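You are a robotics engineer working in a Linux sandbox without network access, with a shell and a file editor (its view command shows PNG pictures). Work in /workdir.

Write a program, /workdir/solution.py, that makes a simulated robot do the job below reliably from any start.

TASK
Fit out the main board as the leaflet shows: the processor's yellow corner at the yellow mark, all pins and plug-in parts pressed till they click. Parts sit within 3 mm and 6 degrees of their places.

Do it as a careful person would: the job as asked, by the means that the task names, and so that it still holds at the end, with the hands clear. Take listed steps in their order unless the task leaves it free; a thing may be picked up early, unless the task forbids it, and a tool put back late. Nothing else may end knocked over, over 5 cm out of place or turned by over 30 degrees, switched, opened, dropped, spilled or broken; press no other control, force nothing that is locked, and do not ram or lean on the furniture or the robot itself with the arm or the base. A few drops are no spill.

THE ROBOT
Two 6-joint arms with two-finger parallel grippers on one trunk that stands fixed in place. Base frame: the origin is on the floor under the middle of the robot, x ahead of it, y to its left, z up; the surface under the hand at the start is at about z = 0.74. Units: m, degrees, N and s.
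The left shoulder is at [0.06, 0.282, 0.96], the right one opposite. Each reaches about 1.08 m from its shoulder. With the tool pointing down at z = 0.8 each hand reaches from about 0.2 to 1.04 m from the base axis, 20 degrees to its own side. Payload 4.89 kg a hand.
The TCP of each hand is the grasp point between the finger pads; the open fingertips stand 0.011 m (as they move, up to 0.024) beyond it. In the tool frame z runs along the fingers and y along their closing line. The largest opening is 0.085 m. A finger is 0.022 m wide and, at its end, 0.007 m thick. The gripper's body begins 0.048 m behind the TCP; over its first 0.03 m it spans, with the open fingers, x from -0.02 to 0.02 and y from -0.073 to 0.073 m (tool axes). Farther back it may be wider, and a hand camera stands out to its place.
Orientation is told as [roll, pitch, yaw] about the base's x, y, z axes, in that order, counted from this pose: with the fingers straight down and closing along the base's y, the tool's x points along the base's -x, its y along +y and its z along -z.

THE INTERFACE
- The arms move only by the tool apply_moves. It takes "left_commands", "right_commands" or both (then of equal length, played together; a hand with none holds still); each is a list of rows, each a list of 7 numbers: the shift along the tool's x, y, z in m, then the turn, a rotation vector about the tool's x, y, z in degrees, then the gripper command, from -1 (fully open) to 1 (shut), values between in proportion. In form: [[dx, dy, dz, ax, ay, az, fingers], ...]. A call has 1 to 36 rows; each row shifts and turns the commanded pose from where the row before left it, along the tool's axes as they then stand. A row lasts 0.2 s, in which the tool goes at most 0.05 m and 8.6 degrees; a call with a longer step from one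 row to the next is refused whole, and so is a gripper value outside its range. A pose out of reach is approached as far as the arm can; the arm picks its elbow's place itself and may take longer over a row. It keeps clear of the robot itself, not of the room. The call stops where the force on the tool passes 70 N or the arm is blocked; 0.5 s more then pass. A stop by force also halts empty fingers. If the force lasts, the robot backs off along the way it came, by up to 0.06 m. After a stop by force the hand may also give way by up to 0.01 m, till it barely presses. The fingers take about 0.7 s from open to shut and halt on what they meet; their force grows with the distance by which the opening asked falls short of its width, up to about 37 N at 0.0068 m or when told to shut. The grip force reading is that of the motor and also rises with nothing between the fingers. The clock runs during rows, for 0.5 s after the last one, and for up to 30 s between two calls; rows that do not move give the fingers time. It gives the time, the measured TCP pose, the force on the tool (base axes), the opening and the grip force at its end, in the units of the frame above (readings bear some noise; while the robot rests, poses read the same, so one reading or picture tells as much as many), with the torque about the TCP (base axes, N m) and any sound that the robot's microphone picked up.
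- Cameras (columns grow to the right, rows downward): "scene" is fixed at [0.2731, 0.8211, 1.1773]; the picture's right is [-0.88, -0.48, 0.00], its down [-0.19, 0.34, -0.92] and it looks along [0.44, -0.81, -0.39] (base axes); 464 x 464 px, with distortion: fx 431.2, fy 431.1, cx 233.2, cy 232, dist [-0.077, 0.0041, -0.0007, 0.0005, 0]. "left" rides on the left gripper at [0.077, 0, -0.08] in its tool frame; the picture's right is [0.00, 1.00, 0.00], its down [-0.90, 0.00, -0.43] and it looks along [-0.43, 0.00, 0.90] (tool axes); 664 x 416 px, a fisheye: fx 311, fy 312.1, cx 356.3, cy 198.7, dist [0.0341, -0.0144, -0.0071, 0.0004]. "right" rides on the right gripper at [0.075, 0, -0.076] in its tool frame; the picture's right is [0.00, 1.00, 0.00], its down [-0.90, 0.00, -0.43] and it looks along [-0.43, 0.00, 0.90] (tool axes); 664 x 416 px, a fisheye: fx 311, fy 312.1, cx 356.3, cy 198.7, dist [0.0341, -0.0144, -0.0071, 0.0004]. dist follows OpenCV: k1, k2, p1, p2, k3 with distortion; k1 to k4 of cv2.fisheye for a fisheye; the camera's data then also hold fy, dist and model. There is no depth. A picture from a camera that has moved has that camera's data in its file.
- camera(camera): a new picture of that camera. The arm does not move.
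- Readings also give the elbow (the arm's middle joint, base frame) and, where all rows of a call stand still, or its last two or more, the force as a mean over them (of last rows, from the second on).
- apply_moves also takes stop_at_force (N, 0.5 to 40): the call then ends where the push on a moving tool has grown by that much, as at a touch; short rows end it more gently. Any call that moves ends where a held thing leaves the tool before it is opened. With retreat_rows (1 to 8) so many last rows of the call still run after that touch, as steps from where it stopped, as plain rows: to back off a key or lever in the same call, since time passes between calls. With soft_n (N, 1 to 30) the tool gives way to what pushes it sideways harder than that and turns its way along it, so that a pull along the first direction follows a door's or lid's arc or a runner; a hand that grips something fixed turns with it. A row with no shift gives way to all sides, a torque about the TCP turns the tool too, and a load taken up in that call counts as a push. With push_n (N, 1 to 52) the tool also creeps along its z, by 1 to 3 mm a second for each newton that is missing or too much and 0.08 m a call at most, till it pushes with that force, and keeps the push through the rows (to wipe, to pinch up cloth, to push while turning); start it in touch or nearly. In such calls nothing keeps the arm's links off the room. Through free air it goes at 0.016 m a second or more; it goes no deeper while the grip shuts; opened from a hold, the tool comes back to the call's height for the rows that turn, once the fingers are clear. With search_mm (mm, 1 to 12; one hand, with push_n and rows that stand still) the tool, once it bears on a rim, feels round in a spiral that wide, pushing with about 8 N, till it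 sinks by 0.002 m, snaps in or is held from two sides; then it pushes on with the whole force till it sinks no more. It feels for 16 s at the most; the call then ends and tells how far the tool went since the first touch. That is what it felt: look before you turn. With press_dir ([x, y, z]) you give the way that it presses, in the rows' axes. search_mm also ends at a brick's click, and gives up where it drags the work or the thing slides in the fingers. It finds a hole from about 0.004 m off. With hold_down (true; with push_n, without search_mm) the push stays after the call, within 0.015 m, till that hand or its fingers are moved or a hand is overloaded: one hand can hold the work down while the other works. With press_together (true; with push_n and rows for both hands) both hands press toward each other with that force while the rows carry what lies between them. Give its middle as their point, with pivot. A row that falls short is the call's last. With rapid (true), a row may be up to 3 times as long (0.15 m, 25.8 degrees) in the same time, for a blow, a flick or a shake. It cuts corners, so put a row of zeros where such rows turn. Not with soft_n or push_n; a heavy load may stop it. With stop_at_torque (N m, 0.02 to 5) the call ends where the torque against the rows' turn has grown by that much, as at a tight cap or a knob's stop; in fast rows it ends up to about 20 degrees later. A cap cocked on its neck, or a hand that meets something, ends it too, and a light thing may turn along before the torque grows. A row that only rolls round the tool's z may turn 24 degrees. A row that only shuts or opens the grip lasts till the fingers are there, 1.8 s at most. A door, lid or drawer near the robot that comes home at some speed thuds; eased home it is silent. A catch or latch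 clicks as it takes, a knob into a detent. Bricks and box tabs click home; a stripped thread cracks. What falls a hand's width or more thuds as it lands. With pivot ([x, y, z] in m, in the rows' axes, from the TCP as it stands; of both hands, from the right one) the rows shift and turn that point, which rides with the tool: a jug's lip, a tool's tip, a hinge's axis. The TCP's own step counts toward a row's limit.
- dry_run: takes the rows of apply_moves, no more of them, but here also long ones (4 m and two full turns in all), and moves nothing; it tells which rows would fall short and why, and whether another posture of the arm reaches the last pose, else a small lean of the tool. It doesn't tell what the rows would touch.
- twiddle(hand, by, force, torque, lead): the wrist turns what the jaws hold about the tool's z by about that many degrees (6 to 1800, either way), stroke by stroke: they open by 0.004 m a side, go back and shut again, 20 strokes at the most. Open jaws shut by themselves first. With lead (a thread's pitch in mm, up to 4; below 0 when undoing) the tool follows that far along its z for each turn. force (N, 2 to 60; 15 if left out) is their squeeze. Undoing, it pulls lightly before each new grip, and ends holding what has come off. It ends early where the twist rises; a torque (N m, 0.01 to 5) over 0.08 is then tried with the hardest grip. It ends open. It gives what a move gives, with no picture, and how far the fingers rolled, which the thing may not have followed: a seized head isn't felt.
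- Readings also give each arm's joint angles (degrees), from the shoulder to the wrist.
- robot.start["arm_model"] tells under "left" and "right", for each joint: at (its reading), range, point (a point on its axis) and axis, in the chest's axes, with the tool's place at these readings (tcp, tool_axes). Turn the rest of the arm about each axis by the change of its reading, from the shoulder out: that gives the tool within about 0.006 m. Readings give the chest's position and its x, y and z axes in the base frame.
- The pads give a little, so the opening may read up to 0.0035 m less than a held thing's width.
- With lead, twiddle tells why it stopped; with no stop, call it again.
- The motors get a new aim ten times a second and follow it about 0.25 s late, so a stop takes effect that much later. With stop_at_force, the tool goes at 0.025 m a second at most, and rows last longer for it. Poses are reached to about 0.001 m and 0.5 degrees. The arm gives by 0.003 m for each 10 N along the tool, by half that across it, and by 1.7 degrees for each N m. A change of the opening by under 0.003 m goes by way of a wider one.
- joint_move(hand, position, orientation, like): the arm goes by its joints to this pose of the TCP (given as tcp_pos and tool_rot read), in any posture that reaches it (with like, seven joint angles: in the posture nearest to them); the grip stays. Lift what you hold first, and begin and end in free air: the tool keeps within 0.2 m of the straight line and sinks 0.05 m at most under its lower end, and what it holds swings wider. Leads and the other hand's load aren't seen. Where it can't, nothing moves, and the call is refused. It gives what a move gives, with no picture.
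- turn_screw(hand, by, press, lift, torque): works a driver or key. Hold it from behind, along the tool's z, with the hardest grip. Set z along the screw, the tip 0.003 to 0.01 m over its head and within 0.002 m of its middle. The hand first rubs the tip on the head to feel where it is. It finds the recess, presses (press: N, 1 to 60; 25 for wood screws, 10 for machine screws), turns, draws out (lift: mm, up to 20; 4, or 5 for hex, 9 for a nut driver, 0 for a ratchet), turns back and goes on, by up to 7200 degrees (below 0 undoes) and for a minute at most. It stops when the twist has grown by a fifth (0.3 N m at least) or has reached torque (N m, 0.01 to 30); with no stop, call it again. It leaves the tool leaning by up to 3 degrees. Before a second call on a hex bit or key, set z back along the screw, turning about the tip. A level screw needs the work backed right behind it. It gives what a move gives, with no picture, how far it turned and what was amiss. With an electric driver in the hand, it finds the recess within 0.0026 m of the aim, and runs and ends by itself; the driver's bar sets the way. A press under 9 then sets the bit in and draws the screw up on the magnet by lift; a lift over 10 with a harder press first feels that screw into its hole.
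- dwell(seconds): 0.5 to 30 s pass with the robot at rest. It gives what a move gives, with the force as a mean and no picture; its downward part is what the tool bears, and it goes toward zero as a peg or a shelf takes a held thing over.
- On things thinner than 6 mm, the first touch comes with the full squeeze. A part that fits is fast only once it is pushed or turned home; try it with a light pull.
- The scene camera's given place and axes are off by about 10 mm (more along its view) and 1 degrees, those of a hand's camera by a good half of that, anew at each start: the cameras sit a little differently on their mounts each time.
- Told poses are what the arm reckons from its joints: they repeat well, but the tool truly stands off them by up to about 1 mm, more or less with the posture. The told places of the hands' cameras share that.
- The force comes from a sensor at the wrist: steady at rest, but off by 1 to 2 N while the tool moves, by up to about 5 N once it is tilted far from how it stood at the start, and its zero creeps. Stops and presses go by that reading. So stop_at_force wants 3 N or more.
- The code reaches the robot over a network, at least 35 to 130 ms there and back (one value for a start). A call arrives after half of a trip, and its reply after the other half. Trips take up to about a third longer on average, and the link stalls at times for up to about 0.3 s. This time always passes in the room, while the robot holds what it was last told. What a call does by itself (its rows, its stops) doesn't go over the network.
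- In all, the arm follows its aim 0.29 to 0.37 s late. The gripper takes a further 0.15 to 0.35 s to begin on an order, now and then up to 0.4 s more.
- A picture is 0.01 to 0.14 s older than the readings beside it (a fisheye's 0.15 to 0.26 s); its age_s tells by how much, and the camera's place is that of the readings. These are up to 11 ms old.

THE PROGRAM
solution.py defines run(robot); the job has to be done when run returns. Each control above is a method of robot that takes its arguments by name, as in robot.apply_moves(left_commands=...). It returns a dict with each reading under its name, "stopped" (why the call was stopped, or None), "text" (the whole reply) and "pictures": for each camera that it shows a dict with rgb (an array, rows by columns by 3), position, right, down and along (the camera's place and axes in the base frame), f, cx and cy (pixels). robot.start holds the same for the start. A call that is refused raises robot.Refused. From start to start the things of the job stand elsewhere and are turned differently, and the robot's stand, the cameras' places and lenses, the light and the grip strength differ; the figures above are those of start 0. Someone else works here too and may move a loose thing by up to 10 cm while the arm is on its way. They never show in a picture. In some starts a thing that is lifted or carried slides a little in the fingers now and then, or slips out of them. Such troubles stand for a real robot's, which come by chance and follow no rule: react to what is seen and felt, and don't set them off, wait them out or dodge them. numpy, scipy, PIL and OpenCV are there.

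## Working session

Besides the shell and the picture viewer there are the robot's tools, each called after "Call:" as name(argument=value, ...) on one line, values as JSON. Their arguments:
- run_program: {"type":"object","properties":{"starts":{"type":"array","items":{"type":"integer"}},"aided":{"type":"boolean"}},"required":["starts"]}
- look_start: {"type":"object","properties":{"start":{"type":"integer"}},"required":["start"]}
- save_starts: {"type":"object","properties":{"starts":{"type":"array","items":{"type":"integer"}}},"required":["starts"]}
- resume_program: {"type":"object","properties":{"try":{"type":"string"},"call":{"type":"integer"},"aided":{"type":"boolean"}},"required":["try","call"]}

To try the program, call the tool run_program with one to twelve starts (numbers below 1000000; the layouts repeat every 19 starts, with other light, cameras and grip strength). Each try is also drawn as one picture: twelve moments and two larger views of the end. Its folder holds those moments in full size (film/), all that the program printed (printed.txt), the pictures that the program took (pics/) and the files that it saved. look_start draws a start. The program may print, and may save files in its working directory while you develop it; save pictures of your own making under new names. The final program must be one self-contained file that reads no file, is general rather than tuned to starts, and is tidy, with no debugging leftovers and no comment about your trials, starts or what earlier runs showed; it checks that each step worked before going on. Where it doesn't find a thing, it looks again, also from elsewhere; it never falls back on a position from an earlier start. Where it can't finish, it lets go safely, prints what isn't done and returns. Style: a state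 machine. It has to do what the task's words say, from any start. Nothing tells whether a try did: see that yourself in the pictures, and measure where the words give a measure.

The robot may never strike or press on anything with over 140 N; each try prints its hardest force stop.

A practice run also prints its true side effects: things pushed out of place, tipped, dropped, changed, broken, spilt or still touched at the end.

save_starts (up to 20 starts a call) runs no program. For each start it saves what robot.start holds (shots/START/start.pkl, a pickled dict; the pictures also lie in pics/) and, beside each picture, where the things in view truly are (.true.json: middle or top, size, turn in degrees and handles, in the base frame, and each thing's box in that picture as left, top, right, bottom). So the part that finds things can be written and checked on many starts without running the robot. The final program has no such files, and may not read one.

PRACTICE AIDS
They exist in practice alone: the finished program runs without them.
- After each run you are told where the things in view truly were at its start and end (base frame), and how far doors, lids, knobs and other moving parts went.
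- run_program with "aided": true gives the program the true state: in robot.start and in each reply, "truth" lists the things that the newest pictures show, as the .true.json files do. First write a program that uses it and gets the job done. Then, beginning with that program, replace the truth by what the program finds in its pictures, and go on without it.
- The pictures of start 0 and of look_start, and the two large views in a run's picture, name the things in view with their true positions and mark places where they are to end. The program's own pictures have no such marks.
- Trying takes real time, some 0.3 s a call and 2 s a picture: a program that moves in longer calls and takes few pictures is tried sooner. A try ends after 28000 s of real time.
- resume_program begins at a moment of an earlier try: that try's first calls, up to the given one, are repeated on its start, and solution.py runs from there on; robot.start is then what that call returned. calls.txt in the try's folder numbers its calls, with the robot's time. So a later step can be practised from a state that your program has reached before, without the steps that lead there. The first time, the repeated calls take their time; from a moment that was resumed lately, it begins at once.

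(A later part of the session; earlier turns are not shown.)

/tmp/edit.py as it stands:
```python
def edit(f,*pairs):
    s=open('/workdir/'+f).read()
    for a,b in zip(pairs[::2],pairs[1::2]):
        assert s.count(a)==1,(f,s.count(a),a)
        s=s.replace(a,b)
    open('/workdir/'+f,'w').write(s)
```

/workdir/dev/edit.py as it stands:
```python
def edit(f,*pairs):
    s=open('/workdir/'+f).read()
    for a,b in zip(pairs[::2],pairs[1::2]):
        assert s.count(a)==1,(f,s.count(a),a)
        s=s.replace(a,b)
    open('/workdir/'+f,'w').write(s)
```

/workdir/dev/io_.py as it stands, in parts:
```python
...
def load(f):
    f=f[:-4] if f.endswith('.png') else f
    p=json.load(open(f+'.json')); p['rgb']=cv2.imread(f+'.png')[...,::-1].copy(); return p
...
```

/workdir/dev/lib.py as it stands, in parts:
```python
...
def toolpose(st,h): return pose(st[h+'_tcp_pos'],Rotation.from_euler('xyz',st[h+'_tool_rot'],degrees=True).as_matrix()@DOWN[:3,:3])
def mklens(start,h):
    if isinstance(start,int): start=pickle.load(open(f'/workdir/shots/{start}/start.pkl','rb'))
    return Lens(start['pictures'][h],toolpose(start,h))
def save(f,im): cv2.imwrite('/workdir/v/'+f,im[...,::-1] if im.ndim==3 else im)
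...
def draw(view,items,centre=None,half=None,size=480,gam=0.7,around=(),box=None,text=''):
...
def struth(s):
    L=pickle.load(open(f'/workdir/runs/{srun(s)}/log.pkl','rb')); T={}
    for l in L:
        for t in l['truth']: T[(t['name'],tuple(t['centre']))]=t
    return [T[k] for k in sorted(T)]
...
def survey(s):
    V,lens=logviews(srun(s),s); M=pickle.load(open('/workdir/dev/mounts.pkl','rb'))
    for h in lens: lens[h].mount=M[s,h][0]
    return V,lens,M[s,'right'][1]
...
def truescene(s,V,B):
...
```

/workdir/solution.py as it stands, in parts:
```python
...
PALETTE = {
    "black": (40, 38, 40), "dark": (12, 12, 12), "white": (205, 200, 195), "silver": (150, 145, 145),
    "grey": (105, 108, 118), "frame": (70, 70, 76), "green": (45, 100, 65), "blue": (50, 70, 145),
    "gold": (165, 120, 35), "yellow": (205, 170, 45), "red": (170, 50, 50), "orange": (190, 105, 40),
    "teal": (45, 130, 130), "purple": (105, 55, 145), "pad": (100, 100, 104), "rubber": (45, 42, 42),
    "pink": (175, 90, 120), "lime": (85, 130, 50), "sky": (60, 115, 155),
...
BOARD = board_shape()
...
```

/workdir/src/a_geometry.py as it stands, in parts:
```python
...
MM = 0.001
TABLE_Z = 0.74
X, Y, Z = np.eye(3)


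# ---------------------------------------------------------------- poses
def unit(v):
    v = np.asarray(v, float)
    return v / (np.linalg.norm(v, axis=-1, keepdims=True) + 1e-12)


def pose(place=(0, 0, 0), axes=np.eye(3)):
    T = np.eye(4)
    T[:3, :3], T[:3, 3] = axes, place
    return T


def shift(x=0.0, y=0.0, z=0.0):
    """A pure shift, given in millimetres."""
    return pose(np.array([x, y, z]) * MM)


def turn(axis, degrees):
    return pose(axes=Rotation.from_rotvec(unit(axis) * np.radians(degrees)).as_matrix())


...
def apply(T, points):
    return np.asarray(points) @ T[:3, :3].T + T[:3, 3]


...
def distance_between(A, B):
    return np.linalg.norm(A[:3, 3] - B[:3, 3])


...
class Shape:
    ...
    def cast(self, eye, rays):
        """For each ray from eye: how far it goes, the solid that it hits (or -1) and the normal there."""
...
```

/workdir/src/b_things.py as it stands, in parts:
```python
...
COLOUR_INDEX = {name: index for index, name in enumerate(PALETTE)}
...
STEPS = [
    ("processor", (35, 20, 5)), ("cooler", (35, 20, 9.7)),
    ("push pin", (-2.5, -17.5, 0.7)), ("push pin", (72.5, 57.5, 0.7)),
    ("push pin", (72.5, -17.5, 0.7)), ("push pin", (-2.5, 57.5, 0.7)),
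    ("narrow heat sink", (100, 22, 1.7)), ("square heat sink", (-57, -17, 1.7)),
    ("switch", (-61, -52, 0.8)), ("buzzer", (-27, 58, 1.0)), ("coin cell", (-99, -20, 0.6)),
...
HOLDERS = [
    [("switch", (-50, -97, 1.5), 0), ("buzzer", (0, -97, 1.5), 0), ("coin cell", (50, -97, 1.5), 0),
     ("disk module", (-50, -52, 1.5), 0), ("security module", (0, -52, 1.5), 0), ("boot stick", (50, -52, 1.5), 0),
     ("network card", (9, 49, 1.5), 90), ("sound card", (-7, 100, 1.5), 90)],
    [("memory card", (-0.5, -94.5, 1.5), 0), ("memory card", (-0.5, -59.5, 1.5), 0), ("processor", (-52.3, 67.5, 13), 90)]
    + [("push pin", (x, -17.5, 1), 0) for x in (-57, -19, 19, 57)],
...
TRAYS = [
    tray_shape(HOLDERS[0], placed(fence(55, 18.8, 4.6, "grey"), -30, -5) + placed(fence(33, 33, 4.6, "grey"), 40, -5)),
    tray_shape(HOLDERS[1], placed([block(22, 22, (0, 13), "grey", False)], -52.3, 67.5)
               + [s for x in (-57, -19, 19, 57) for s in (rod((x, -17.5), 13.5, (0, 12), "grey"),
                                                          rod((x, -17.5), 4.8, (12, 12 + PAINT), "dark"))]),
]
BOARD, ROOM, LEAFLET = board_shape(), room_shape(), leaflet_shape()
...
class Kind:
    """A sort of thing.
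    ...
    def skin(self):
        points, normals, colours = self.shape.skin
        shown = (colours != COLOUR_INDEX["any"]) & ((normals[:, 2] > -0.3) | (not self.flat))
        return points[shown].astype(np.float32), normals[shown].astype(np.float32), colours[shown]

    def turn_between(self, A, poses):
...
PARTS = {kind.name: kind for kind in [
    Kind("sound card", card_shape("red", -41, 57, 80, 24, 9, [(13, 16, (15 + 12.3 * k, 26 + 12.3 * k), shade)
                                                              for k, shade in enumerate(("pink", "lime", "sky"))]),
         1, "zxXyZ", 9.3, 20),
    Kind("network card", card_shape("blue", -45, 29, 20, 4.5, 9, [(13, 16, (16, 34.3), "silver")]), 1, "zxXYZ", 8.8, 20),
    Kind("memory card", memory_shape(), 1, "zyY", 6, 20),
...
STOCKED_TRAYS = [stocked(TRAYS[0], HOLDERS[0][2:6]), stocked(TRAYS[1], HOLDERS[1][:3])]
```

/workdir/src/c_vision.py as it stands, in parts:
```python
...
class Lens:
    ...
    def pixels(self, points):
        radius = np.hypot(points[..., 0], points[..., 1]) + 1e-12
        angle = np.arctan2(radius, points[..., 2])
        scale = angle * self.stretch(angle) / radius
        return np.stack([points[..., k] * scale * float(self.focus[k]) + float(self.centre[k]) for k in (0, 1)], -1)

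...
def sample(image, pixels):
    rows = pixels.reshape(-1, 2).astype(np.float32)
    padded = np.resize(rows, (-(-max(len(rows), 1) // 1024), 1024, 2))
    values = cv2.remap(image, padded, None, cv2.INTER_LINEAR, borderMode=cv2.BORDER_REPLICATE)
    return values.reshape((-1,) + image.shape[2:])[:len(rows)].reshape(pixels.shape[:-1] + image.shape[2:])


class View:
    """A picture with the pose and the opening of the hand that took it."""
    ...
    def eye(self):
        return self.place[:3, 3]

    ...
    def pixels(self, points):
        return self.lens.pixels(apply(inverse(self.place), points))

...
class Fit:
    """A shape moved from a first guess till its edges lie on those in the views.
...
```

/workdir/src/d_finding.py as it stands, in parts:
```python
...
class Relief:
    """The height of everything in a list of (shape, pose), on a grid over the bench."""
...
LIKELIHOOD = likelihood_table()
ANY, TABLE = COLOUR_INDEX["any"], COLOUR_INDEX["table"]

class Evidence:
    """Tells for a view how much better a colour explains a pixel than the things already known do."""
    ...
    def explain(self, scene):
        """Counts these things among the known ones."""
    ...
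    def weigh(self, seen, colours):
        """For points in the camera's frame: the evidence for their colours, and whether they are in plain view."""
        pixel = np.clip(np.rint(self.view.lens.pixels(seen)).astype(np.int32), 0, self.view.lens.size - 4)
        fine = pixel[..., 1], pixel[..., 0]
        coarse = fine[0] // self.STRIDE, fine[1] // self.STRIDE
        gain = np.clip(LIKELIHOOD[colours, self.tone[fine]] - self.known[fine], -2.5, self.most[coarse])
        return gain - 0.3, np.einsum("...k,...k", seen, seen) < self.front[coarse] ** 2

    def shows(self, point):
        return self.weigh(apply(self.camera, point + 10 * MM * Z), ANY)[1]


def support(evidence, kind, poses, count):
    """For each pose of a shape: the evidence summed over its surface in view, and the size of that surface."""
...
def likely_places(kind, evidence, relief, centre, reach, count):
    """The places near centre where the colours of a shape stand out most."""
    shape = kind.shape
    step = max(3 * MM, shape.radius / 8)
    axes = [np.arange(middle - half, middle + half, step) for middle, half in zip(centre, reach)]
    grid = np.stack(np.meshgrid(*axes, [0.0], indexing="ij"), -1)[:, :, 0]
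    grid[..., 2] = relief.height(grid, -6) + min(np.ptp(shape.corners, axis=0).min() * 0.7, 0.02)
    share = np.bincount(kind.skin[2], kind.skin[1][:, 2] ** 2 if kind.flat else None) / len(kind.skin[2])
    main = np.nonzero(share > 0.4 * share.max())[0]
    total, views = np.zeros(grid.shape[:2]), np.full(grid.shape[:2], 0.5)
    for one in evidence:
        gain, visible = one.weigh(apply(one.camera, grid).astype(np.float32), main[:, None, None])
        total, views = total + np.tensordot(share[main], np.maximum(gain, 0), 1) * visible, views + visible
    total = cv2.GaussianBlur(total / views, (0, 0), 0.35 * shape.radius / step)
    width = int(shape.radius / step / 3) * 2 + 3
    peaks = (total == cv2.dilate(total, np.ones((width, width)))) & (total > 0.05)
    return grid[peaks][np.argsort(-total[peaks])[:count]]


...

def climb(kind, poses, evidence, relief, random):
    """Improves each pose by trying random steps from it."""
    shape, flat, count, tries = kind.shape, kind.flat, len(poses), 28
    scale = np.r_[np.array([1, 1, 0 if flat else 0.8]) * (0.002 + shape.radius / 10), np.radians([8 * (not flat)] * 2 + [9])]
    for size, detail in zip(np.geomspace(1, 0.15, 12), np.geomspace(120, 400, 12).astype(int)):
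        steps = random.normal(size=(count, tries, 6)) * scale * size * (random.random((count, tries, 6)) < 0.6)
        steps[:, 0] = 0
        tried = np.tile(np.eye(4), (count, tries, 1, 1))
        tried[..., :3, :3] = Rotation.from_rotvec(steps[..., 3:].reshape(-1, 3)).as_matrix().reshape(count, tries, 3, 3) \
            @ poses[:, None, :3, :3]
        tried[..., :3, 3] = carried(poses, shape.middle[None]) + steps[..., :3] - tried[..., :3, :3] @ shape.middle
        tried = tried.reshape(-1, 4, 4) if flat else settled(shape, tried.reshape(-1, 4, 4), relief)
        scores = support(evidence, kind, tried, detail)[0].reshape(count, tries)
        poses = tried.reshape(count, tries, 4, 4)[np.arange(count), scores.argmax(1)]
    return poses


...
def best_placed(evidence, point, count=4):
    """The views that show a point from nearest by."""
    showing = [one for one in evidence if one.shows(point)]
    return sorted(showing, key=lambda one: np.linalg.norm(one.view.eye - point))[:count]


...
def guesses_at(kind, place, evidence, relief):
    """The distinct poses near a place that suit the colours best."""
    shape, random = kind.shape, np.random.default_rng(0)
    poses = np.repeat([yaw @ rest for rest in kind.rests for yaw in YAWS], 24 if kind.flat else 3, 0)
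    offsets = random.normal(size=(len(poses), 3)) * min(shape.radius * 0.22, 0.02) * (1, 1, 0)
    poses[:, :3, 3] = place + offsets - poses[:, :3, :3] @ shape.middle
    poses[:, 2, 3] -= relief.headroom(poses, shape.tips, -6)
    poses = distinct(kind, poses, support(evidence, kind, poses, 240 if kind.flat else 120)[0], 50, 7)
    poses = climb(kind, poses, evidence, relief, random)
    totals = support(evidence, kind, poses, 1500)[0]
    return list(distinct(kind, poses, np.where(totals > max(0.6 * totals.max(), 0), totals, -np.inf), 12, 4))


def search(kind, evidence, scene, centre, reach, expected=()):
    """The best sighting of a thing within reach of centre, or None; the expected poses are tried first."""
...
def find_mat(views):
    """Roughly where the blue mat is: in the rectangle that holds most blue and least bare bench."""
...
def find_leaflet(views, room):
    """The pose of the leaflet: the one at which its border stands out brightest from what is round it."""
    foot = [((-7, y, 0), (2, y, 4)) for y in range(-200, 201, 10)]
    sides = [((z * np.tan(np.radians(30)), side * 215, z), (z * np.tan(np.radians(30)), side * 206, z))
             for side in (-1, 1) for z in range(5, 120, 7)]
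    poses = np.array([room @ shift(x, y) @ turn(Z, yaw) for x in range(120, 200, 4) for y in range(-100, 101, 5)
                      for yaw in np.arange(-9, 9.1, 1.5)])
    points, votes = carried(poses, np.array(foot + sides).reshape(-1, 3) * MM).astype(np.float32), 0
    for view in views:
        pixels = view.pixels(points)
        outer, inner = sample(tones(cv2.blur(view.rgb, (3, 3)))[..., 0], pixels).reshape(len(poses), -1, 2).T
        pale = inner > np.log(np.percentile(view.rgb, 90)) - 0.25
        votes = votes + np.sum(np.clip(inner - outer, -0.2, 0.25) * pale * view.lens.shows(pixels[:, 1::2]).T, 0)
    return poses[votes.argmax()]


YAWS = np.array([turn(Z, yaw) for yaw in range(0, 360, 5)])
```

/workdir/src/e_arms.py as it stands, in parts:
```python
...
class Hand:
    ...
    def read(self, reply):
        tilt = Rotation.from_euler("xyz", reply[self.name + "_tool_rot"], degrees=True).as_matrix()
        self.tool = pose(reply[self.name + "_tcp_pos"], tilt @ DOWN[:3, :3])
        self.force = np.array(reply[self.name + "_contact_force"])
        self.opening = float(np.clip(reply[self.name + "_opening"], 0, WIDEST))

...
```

View /workdir/v/o.png

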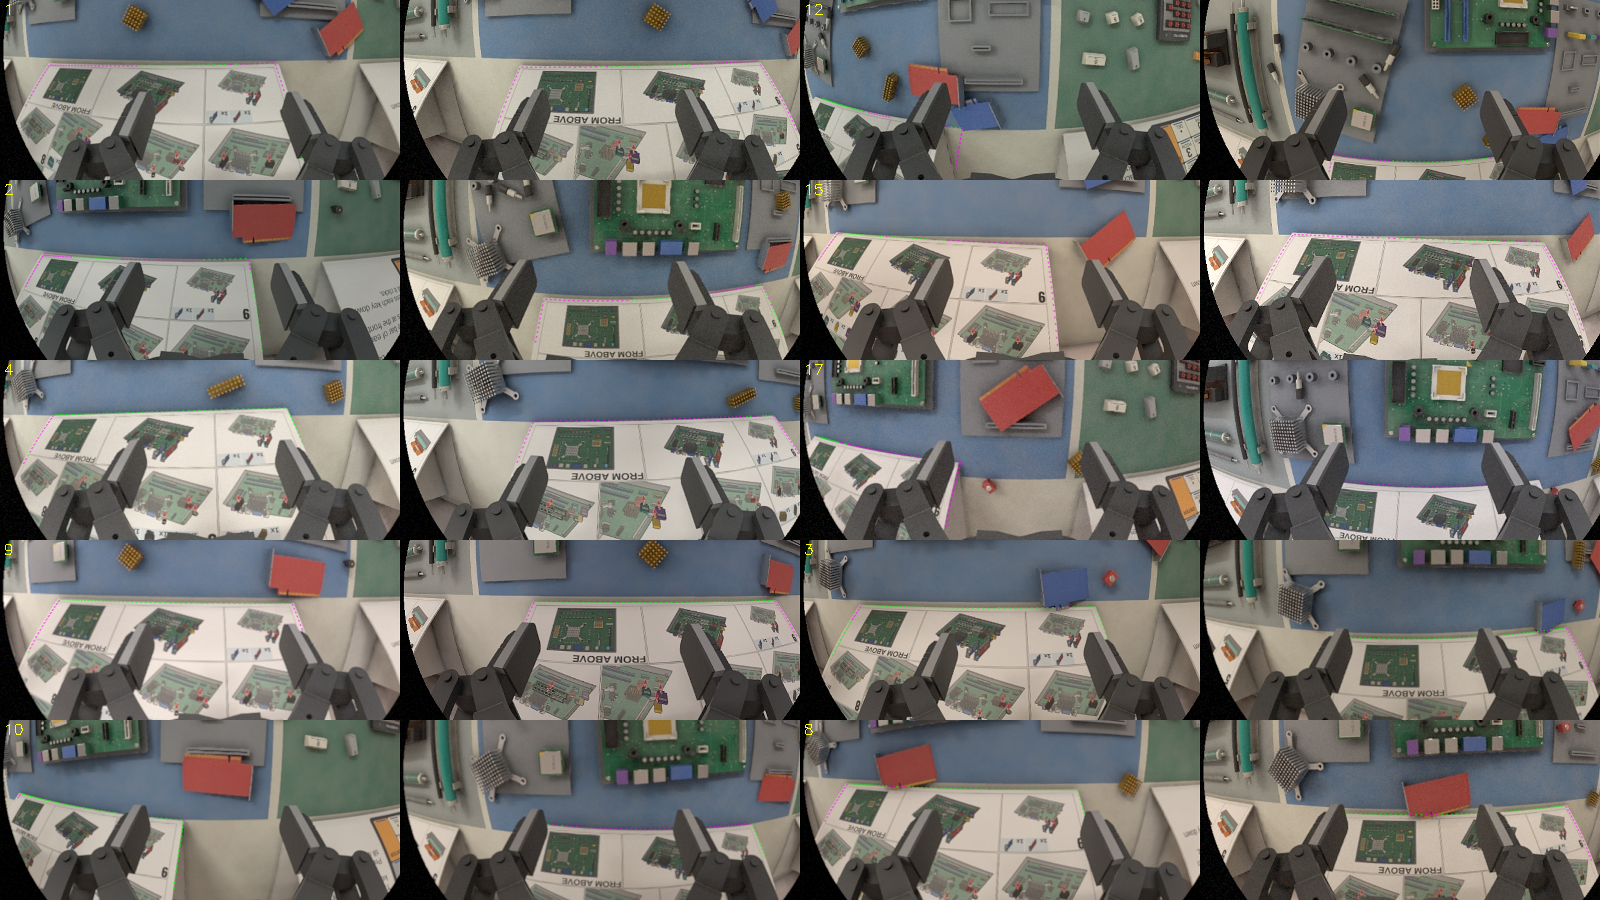

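```bash
cd /workdir && sed -i 's/range(120, 200, 4)/range(100, 200, 4)/' src/d_finding.py && cat > /tmp/b.py <<'E'
exec(open('/workdir/dev/lib.py').read())
for s in (14,):
    V,lens,B=survey(s); true=truescene(s,V,B)
    E=[Evidence(v,true[:1]) for v in V[:12]]; kind=Kind('b',BOARD); relief=Relief([])
    P=likely_places(kind,E,relief,true[0][1][:2,3],(0.3,0.4),14); print(P,B[:3,3]); place=P[0]; evidence=best_placed(E,place)
    print([e.gain for e in E],[e.view.eye for e in evidence],support(evidence,kind,B[None],1500))
    print(guesses_at(kind,place,evidence,relief))
    for e in evidence:
        pts,n,c=[x[:3000] for x in kind.skin]; g,vis=e.weigh(apply(e.camera@B,pts),c); up=(n[:,2]>.5)&vis
        for i in np.unique(c[up]):
            if (up&(c==i)).sum()>100: print(list(PALETTE)[i],(up&(c==i)).sum(),g[up&(c==i)].mean().round(2),np.median(sample(e.view.rgb,e.view.pixels(apply(B,pts[up&(c==i)])))/e.gain,0))
E
python3 /tmp/b.py
```

```text
[[ 0.6   0.04  0.76]
 [ 0.86 -0.08  0.76]] [0.62 0.04 0.76]
[array([0.9 , 1.01, 1.05], dtype=float32), array([1.02, 0.98, 0.93], dtype=float32), array([0.86, 0.96, 1.  ], dtype=float32), array([1.09, 1.05, 1.  ], dtype=float32), array([0.86, 0.97, 1.01], dtype=float32), array([1.15, 1.1 , 1.05], dtype=float32), array([0.92, 1.03, 1.07], dtype=float32), array([1.01, 0.97, 0.92], dtype=float32), array([0.89, 1.  , 1.04], dtype=float32), array([1.17, 1.13, 1.07], dtype=float32), array([0.96, 1.07, 1.12], dtype=float32), array([1.15, 1.1 , 1.05], dtype=float32)] [array([ 0.59, -0.05,  1.01]), array([0.58, 0.13, 1.01]), array([ 0.42, -0.05,  1.01]), array([0.41, 0.13, 1.01])] (array([1.03]), array([1.56]))
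[array([[ 0.01,  1.  ,  0.  ,  0.62],
       [-1.  ,  0.01,  0.  ,  0.04],
       [ 0.  ,  0.  ,  1.  ,  0.76],
       [ 0.  ,  0.  ,  0.  ,  1.  ]])]
black 156 1.0 [35.84 35.28 32.04]
frame 279 -0.76 [56.06 75.33 61.08]
green 957 1.6 [42.27 70.56 50.07]
black 153 0.99 [33.77 35.05 33.54]
frame 274 -0.89 [52.91 79.12 62.29]
green 974 1.39 [47.28 77.12 57.5 ]
frame 186 0.83 [57.89 63.53 56.86]
green 601 1.11 [50.04 74.8  54.72]
frame 200 0.53 [50.98 58.62 52.7 ]
green 631 1.23 [52.02 73.5  56.28]
```

```bash
cd /workdir && cat > /tmp/b.py <<'E'
exec(open('/workdir/dev/lib.py').read())
for s in (14,):
    V,lens,B=survey(s); true=truescene(s,V,B)
    E=[Evidence(v,true[:1]) for v in V[:12]]; kind=Kind('b',BOARD); relief=Relief([])
    evidence=best_placed(E,B[:3,3])
    for yaw in (0,3,6,12,25,90,180):
        print(yaw,support(evidence,kind,np.array([B@shift(d,d/2)@turn(Z,yaw) for d in (0,2,4,8,15,25,40,70)]),240)[0])
    rng=np.random.default_rng(1); ok=0
    for i in range(20):
        g=guesses_at(kind,B[:3,3]+rng.normal(size=3)*(0.02,0.02,0),evidence,relief); ok+=len(g)>0 and distance_between(g[0],B)<0.005
    print(ok)
    st=pickle.load(open(f'/workdir/shots/{s}/start.pkl','rb'))
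    V0=[View(st['pictures'][h]['rgb'],mklens(st,h),toolpose(st,h),0.085) for h in('left','right')]
    M=find_mat(V0); r=Fit(MATS,M,V[:12],(20,20,.1,.05,.05,2),reaches=(25,10,4,2)); E=[Evidence(v,[(ROOM,r.pose)]) for v in V[:12]]
    print(likely_places(kind,E,relief,r.pose[:2,3],(0.3,0.4),14),B[:3,3])
E
python3 /tmp/b.py
```

```text
0 [ 1.08  1.14  0.82  0.25 -0.22 -0.7  -1.33 -1.62]
3 [ 0.59  0.54  0.5   0.07 -0.39 -0.62 -1.26 -1.48]
6 [-0.29 -0.04  0.02 -0.05 -0.34 -0.57 -1.1  -1.54]
12 [-0.73 -0.65 -0.58 -0.5  -0.56 -0.67 -0.94 -1.51]
25 [-1.21 -1.12 -1.14 -1.09 -0.88 -0.78 -0.99 -1.34]
90 [-1.03 -0.93 -0.88 -0.96 -0.98 -1.03 -1.34 -1.64]
180 [-0.71 -0.73 -0.73 -0.87 -1.06 -1.21 -1.35 -1.33]
20
[[ 0.6   0.04  0.76]
 [ 0.86 -0.08  0.76]] [0.62 0.04 0.76]
```

```bash
cd /workdir && cat > /tmp/e.py <<'E'
exec(open('/workdir/dev/edit.py').read())
edit('src/b_things.py','''        points, normals, colours = self.shape.skin
        shown = (colours != COLOUR_INDEX["any"]) & ((normals[:, 2] > -0.3) | (not self.flat))
        return points[shown].astype(np.float32), normals[shown].astype(np.float32), colours[shown]
''','''        """The surface that can come into view: points, normals and colours."""
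        points, normals, colours = [column[:4000] for column in self.shape.skin]
        if self.flat:
            rays = points + normals * MM - 10 * Z
            bare = self.shape.cast(10 * Z, unit(rays))[0] > np.linalg.norm(rays, axis=1)
            points, normals, colours = points[bare], normals[bare], colours[bare]
        return points.astype(np.float32), normals.astype(np.float32), colours
''')
s=open('/workdir/src/d_finding.py').read()
s=s.replace('def climb(kind, poses, evidence, relief, random)','def climb(kind, poses, evidence, relief)').replace('climb(kind, poses, evidence, relief, random)','climb(kind, poses, evidence, relief)')
s=s.replace('shape, random = kind.shape, np.random.default_rng(0)','shape = kind.shape').replace(' random.normal',' RANDOM.normal').replace('(random.random(','(RANDOM.random(')
s=s.replace('''\n\nYAWS = np.array([turn(Z, yaw) for yaw in range(0, 360, 5)])\n''','').replace('ANY, TABLE = ','YAWS = np.array([turn(Z, yaw) for yaw in range(0, 360, 5)])\nANY, TABLE = ')
open('/workdir/src/d_finding.py','w').write(s)
edit('src/a_geometry.py','X, Y, Z = np.eye(3)\n','X, Y, Z = np.eye(3)\nRANDOM = np.random.default_rng(0)\n')
E
python3 /tmp/e.py; cat > dev/detect.py <<'E'
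exec(open('/workdir/dev/lib.py').read())
TN={'cooler':'finned cooler'}
for s in map(int,sys.argv[1:]):
    V,lens,B=survey(s); true=truescene(s,V,B); tr=struth(s); t=time.time()
    M=true[0][1]; L=find_leaflet(V[4:8],M); sc=[(ROOM,M),(LEAFLET,L)]; E=[Evidence(v,sc) for v in V[:12]]; out=[]; res={'room':M,'leaflet':L,'parts':[]}
    def add(sh,T):
        sc.append((sh,T))
        for e in E:
            if e.view.lens.shows(e.view.pixels(T[:3,3]),-60) or sh.radius>0.1: e.explain(sc[-1:])
    r=search(Kind('b',BOARD),E,sc,M[:2,3],(0.3,0.4)); add(BOARD,r.pose); res['board']=r.pose; exp={}; res['trays']=[None,None]
    if distance_between(r.pose,B)>0.003: out.append('BOARD BAD')
    for i in (1,0):
        r=search(STOCKED_TRAYS[i],E,sc,M[:2,3],(0.3,0.4)); add(TRAYS[i],r.pose); res['trays'][i]=r.pose
        if distance_between(r.pose,true[3+i][1])>0.003: out.append('TRAY BAD')
        for n,p,y in HOLDERS[i]: exp.setdefault(n,[]).append(r.pose@shift(*p)@turn(Z,y))
    ims=[]
    for n,k in PARTS.items():
        for j in range([a for a,_ in STEPS].count(n)):
            ex=[T for T in exp.get(n,[]) if all(distance_between(T,P)>0.005 for sh,P in sc if sh is k.shape)]
            r=search(k,E,sc,M[:2,3]-(0.06,0),(0.32,0.52),ex)
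            if r is None: out.append(n+' NONE'); continue
            c=apply(r.pose,k.shape.middle); T=[x for x in tr if x['name']==TN.get(n,n)]; flag=''
            if T:
                x=min(T,key=lambda x:np.linalg.norm(c-x['centre'])); d=np.linalg.norm(c-x['centre'])*1e3; dt=abs(np.degrees(np.arccos(r.pose[2,2]))-x['tilt'])
                if d>2.5 or dt>6: flag=' d%.0f t%.0f'%(d,dt)
            if flag or r.merit<0.42: out.append('%s %.2f/%.2f%s'%(n,r.score,r.merit,flag))
            ims.append(draw(best_placed(E,c)[0].view,[(k.shape,r.pose)],c,max(k.shape.radius*1.2,0.025),size=110,text='%.2f'%r.merit,around=sc))
            add(k.shape,r.pose); res['parts'].append((n,r.pose,r.merit))
    save(f'd{s}.png',np.hstack([cv2.resize(i,(110,110)) for i in ims]+[np.zeros((110,110,3),np.uint8)]*(18-len(ims)))); pickle.dump(res,open(f'/workdir/dev/layout{s}.pkl','wb'))
    print(s,'%.0fs'%(time.time()-t),'; '.join(out),flush=True)
E
cat > dev/par.sh <<'E'
#!/bin/bash
python3 $1 0 1 2 3 4 5 6 7 8 9 > /tmp/o1 2>&1 & python3 $1 10 11 12 13 14 15 16 17 18 > /tmp/o2 2>&1; wait; cat /tmp/o1 /tmp/o2
E
chmod +x dev/par.sh; dev/par.sh dev/detect.py
```

```text
0 36s network card 0.61/0.76 d3 t0; square heat sink NONE
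1 43s cooler 0.42/0.45 d6 t1; buzzer 0.24/0.29
2 44s memory card 0.41/0.37; boot stick 0.61/0.70 d3 t1; square heat sink 0.49/0.53 d2 t8; cooler 0.32/0.36 d15 t32
3 46s memory card 0.38/0.35; narrow heat sink 0.48/0.48 d4 t17; square heat sink 0.50/0.54 d1 t8
4 41s boot stick 0.62/0.72 d3 t1; push pin 0.33/0.42 d91 t66
5 38s boot stick 0.61/0.69 d3 t2; security module 0.62/0.70 d3 t0; narrow heat sink NONE; square heat sink 0.51/0.49 d5 t3; push pin 0.15/0.20 d66 t15; push pin 0.33/0.33 d27 t17
6 43s memory card 0.33/0.30; narrow heat sink 0.49/0.52 d5 t2; cooler 0.40/0.42 d4 t10; push pin 0.20/0.34 d98 t59
7 36s memory card 0.41/0.38; memory card 0.40/0.36
8 38s memory card 0.44/0.41 d3 t3; push pin 0.06/0.12 d46 t80
9 34s narrow heat sink 0.41/0.44 d2 t9; square heat sink NONE; switch 0.10/-0.10
10 49s sound card 0.60/0.73 d3 t0; memory card 0.40/0.39; memory card 0.40/0.36; processor 0.48/0.63 d3 t4; security module 0.59/0.67 d3 t1; narrow heat sink 0.39/0.46 d2 t7; square heat sink 0.44/0.49 d3 t1; cooler 0.32/0.35 d11 t11; push pin 0.42/0.42 d3 t5; buzzer 0.06/0.21
11 45s push pin 0.09/0.16 d82 t30; push pin 0.11/0.17 d89 t16; buzzer 0.27/0.30
12 41s sound card 0.49/0.61 d31 t67; network card 0.19/0.31 d16 t1; processor 0.53/0.65 d3 t2; boot stick 0.68/0.75 d3 t2; narrow heat sink 0.38/0.38 d93 t47; square heat sink NONE; cooler 0.45/0.46 d4 t8; buzzer 0.21/0.30
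13 38s buzzer 0.21/0.28
Traceback (most recent call last):
  File "/workdir/dev/detect.py", line 27, in <module>
    ims.append(draw(best_placed(E,c)[0].view,[(k.shape,r.pose)],c,max(k.shape.radius*1.2,0.025),size=110,text='%.2f'%r.merit,around=sc))
                    ~~~~~~~~~~~~~~~~^^^
IndexError: list index out of range
```

```bash
cd /workdir && ls && wc -l src/*.py dev/*.py exp/*.py && cat src/a_geometry.py
```

```text
dev
exp
pics
runs
shots
solution.py
src
start0
v
   289 src/a_geometry.py
   279 src/b_things.py
   251 src/c_vision.py
   294 src/d_finding.py
   117 src/e_arms.py
    83 dev/ba.py
    55 dev/base.py
     7 dev/build.py
    30 dev/detect.py
     6 dev/edit.py
    37 dev/fitparts.py
    11 dev/io_.py
   161 dev/lib.py
    23 dev/ortho.py
     7 dev/truth.py
    21 exp/noise.py
    74 exp/phys.py
    77 exp/phys2.py
    45 exp/show.py
    26 exp/survey.py
  1893 total
"""Fits out the main board as the leaflet shows.

Lengths are in metres, except in the descriptions of shapes, which are in millimetres.
A pose is a 4 x 4 matrix.
"""
import copy
import functools
import itertools
import re

import cv2
import numpy as np
from scipy.spatial.transform import Rotation

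MM = 0.001
TABLE_Z = 0.74
X, Y, Z = np.eye(3)
RANDOM = np.random.default_rng(0)


# ---------------------------------------------------------------- poses

def unit(v):
    v = np.asarray(v, float)
    return v / (np.linalg.norm(v, axis=-1, keepdims=True) + 1e-12)


def pose(place=(0, 0, 0), axes=np.eye(3)):
    T = np.eye(4)
    T[:3, :3], T[:3, 3] = axes, place
    return T


def shift(x=0.0, y=0.0, z=0.0):
    """A pure shift, given in millimetres."""
    return pose(np.array([x, y, z]) * MM)


def turn(axis, degrees):
    return pose(axes=Rotation.from_rotvec(unit(axis) * np.radians(degrees)).as_matrix())


def frame(place, z, y):
    """The pose with this z axis whose y axis is as near to y as can be."""
    z = unit(z)
    x = unit(np.cross(y, z))
    return pose(place, np.column_stack([x, np.cross(z, x), z]))


def inverse(T):
    return pose(-T[:3, :3].T @ T[:3, 3], T[:3, :3].T)


def apply(T, points):
    return np.asarray(points) @ T[:3, :3].T + T[:3, 3]


def carried(poses, points):
    """The points as each of several poses places them."""
    return points @ poses[..., :3, :3].swapaxes(-1, -2) + poses[..., None, :3, 3]


def twisted(T, twist, centre):
    """T shifted by twist[:3] and turned by the rotation vector twist[3:] about centre."""
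    R = Rotation.from_rotvec(twist[3:]).as_matrix()
    return pose(R @ (T[:3, 3] - centre) + centre + twist[:3], R @ T[:3, :3])


def rotation_vector(R):
    return Rotation.from_matrix(R[:3, :3]).as_rotvec()


def angle_between(A, B):
    return np.degrees(np.arccos(np.clip((np.sum(A[:3, :3] * B[:3, :3]) - 1) / 2, -1, 1)))


def distance_between(A, B):
    return np.linalg.norm(A[:3, 3] - B[:3, 3])


def blend(A, B, share):
    twist = np.r_[B[:3, 3] - A[:3, 3], rotation_vector(B @ inverse(A))]
    return twisted(A, twist * share, A[:3, 3])


def lifted(T, height):
    return pose(height * Z) @ T


def heading(v):
    return np.degrees(np.arctan2(v[1], v[0]))


DOWN = turn(Y, 180)


# ---------------------------------------------------------------- shapes

PRISM_AXES = {"z": np.eye(3), "x": np.eye(3)[:, [1, 2, 0]], "y": np.eye(3)[:, [0, 2, 1]]}
MOST_SIDES = 12


class Solid:
    """A convex prism: an outline in the two other coordinates, drawn out along one axis."""

    def __init__(self, outline, span, colour, axis="z", radius=0.0, sharp=True):
        outline = np.asarray(outline, float) * MM
        following = np.roll(outline, -1, 0)
        if np.sum(outline[:, 0] * following[:, 1] - outline[:, 1] * following[:, 0]) < 0:
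            outline = outline[::-1]
        self.outline, self.span = outline, np.sort(np.array(span, float)) * MM
        self.colour, self.radius, self.sharp = colour, radius * MM, sharp
        self.place = pose(axes=PRISM_AXES[axis])

    def moved(self, T):
        other = copy.copy(self)
        other.place = T @ self.place
        return other

    def sides(self):
        start = self.outline
        run = np.roll(start, -1, 0) - start
        return start, run, unit(np.column_stack([run[:, 1], -run[:, 0], np.zeros(len(run))]))

    def corners(self):
        return apply(self.place, np.vstack([np.column_stack([self.outline, np.full(len(self.outline), z)])
                                            for z in self.span]))

    def planes(self):
        """Rows (normal, offset): a point is inside where normal . point <= offset for all."""
        start, _, out = self.sides()
        normals = np.vstack([Z, -Z, out]) @ self.place[:3, :3].T
        offsets = np.r_[self.span[1], -self.span[0], np.sum(out[:, :2] * start, 1)] + normals @ self.place[:3, 3]
        return np.column_stack([normals, offsets])[np.minimum(np.arange(MOST_SIDES + 2), len(offsets) - 1)]

    def rim(self, step):
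        """Points round the outline, with the directions along it and out of it."""
        if self.radius:
            count = max(8, int(2 * np.pi * self.radius / step))
            a = np.arange(count) * 2 * np.pi / count
            out = np.column_stack([np.cos(a), np.sin(a), 0 * a])
            return np.r_[self.outline.mean(0), 0] + out * self.radius, np.cross(Z, out), out
        start, run, out = self.sides()
        counts = np.maximum(1, np.round(np.linalg.norm(run, axis=1) / step)).astype(int)
        side = np.repeat(np.arange(len(run)), counts)
        share = np.concatenate([(np.arange(n) + 0.5) / n for n in counts])
        points = np.column_stack([start[side] + run[side] * share[:, None], 0 * share])
        return points, np.cross(Z, out[side]), out[side]

    def levels(self, step):
        count = int(round(np.ptp(self.span) / step))
        return self.span[0] + (np.arange(count) + 0.5) / max(count, 1) * np.ptp(self.span)

    def edges(self, step):
        """Rows (point, direction, normal of one face, normal of the other) along the sharp edges."""
        points, along, out = self.rim(step)
        rows = [np.stack([points + z * Z, along, out, 0 * out + cap], 1) for z, cap in zip(self.span, (-Z, Z))]
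        if not self.radius:
            start, _, out = self.sides()
            corner = np.column_stack([start, np.zeros(len(start))])
            rows += [np.stack([corner + z * Z, 0 * out + Z, out, np.roll(out, 1, 0)], 1) for z in self.levels(step)]
        rows = np.concatenate(rows) @ self.place[:3, :3].T
        rows[:, 0] += self.place[:3, 3]
        return rows

    def contour(self, eye, step):
        """Points and directions along the two lines that bound a cylinder as seen from eye."""
        middle = self.outline.mean(0)
        towards = apply(inverse(self.place), eye)[:2] - middle
        spread = np.arccos(min(1.0, self.radius / (np.linalg.norm(towards) + 1e-9)))
        angles = np.arctan2(towards[1], towards[0]) + np.array([-spread, spread])
        points = np.array([np.r_[middle + self.radius * np.array([np.cos(a), np.sin(a)]), z]
                           for a in angles for z in self.levels(step)]).reshape(-1, 3)
        return apply(self.place, points), np.tile(self.place[:3, 2], (len(points), 1))

    def skin(self, step):
        """Points spread over the surface, and their normals."""
        rim, _, out = self.rim(step)
        heights = self.levels(step)
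        points, normals = [rim + z * Z for z in heights], [out] * len(heights)
        low, size = self.outline.min(0), np.ptp(self.outline, axis=0)
        counts = np.maximum(1, np.round(size / step)).astype(int)
        grid = low + (np.indices(counts).reshape(2, -1).T + 0.5) / counts * size
        start, _, side = self.sides()
        grid = grid[np.all(grid @ side[:, :2].T <= np.sum(side[:, :2] * start, 1), axis=1)]
        for z, cap in zip(self.span, (-Z, Z)):
            points.append(np.column_stack([grid, np.full(len(grid), z)]))
            normals.append(np.tile(cap, (len(grid), 1)))
        return apply(self.place, np.vstack(points)), np.vstack(normals) @ self.place[:3, :3].T


def block(x, y, z, colour, sharp=True):
    """A box from its three ranges; a single number stands for a width centred on zero."""
    x, y, z = [(-r / 2, r / 2) if np.isscalar(r) else r for r in (x, y, z)]
    return Solid([(x[0], y[0]), (x[1], y[0]), (x[1], y[1]), (x[0], y[1])], z, colour, sharp=sharp)


def rod(centre, diameter, span, colour, axis="z", sharp=True):
    a = np.arange(MOST_SIDES) * 2 * np.pi / MOST_SIDES
    outline = np.array(centre) + np.column_stack([np.cos(a), np.sin(a)]) * diameter / 2
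    return Solid(outline, span, colour, axis, diameter / 2, sharp)


def link(a, b, radius, span, colour, axis="z", sharp=False):
    """A flat bar with rounded ends about the points a and b."""
    angles = np.radians(heading(np.subtract(b, a)) + np.linspace(-90, 90, 5))
    arc = np.column_stack([np.cos(angles), np.sin(angles)]) * radius
    return Solid(np.vstack([b + arc, a - arc]), span, colour, axis, sharp=sharp)


def placed(solids, x=0.0, y=0.0, z=0.0, yaw=0.0):
    return [s.moved(shift(x, y, z) @ turn(Z, yaw)) for s in solids]


class Shape:
    """A union of convex solids that can be drawn, matched to pictures and kept clear of."""

    def __init__(self, solids, step=2.0):
        self.solids, self.step = solids, step * MM
        self.planes = np.array([s.planes() for s in solids])
        corners = [s.corners() for s in solids]
        self.corners = np.vstack(corners)
        self.middles = np.array([c.mean(0) for c in corners])
        self.radii = np.array([np.linalg.norm(c - m, axis=1).max() for c, m in zip(corners, self.middles)])
        self.middle = (self.corners.min(0) + self.corners.max(0)) / 2
        self.radius = np.linalg.norm(self.corners - self.middle, axis=1).max()
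        self.colours = np.array([COLOUR_INDEX[s.colour] for s in solids])

    def edges(self):
        rows = np.concatenate([s.edges(self.step) for s in self.solids if s.sharp] + [np.zeros((0, 4, 3))])
        return rows[self.clearance(rows[:, 0], MM) > -0.1 * MM]

    def skin(self):
        """Points on the outside in no order, with their normals and colours."""
        samples = [s.skin(self.step * 1.25) for s in self.solids]
        points, normals = [np.vstack(column) for column in zip(*samples)]
        owner = np.repeat(np.arange(len(samples)), [len(p) for p, _ in samples])
        for distance in (0.2, 2, 4):
            bare = self.clearance(points + normals * distance * MM, MM) > 0
            points, normals, owner = points[bare], normals[bare], owner[bare]
        order = np.random.default_rng(0).permutation(len(points))
        return points[order], normals[order], self.colours[owner[order]]

    def tips(self):
        """The corners that stand out farthest."""
        directions = np.random.default_rng(0).normal(size=(3, 200))
        return self.corners[np.unique((self.corners @ directions).argmax(0))]

    def cloud(self):
        """Points that fence the shape in."""
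        points = np.vstack([self.corners, self.skin[0]] + [s.edges(self.step * 1.25)[:, 0] for s in self.solids])
        return points[np.unique(np.round(points / self.step), axis=0, return_index=True)[1]]

    def clearance(self, points, reach=0.02):
        """How far each point is outside, up to reach; below zero it is inside."""
        result = np.full(len(points), reach)
        for planes, middle, radius in zip(self.planes, self.middles, self.radii):
            near = np.nonzero(np.sum((points - middle) ** 2, 1) < (radius + reach) ** 2)[0]
            if len(near):
                result[near] = np.minimum(result[near], (points[near] @ planes[:, :3].T - planes[:, 3]).max(1))
        return result

    def cast(self, eye, rays):
        """For each ray from eye: how far it goes, the solid that it hits (or -1) and the normal there."""
        to_middle = self.middles - eye
        ahead = rays @ to_middle.T
        ray, solid = np.nonzero(np.sum(to_middle ** 2, 1) - np.maximum(ahead, 0) ** 2 < self.radii ** 2)
        gap = (self.planes[..., 3] - self.planes[..., :3] @ eye)[solid]
        rate = np.einsum("pfk,pk->pf", self.planes[solid, :, :3], rays[ray])
        crossing = gap / np.where(np.abs(rate) < 1e-9, 1e-9, rate)
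        entering = np.where(rate <= -1e-9, crossing, -np.inf)
        enter, leave = entering.max(1), np.where(rate > -1e-9, crossing, np.inf).min(1)
        hits = np.nonzero((enter < leave) & (enter > 0))[0]
        hits = hits[np.argsort(-enter[hits])]
        depth, owner, normal = np.full(len(rays), np.inf), np.full(len(rays), -1), np.zeros((len(rays), 3))
        depth[ray[hits]], owner[ray[hits]] = enter[hits], solid[hits]
        normal[ray[hits]] = self.planes[solid[hits], entering[hits].argmax(1), :3]
        return depth, owner, normal

    def outline_from(self, eye):
        """Points and directions along all edges that face eye."""
        point, along, one, other = self.edges.transpose(1, 0, 2)
        facing = (np.sum((eye - point) * one, 1) > 0) | (np.sum((eye - point) * other, 1) > 0)
        rows = [(point[facing], along[facing])] + [s.contour(eye, self.step) for s in self.solids if s.radius and s.sharp]
        return [np.vstack(column) for column in zip(*rows)]
```

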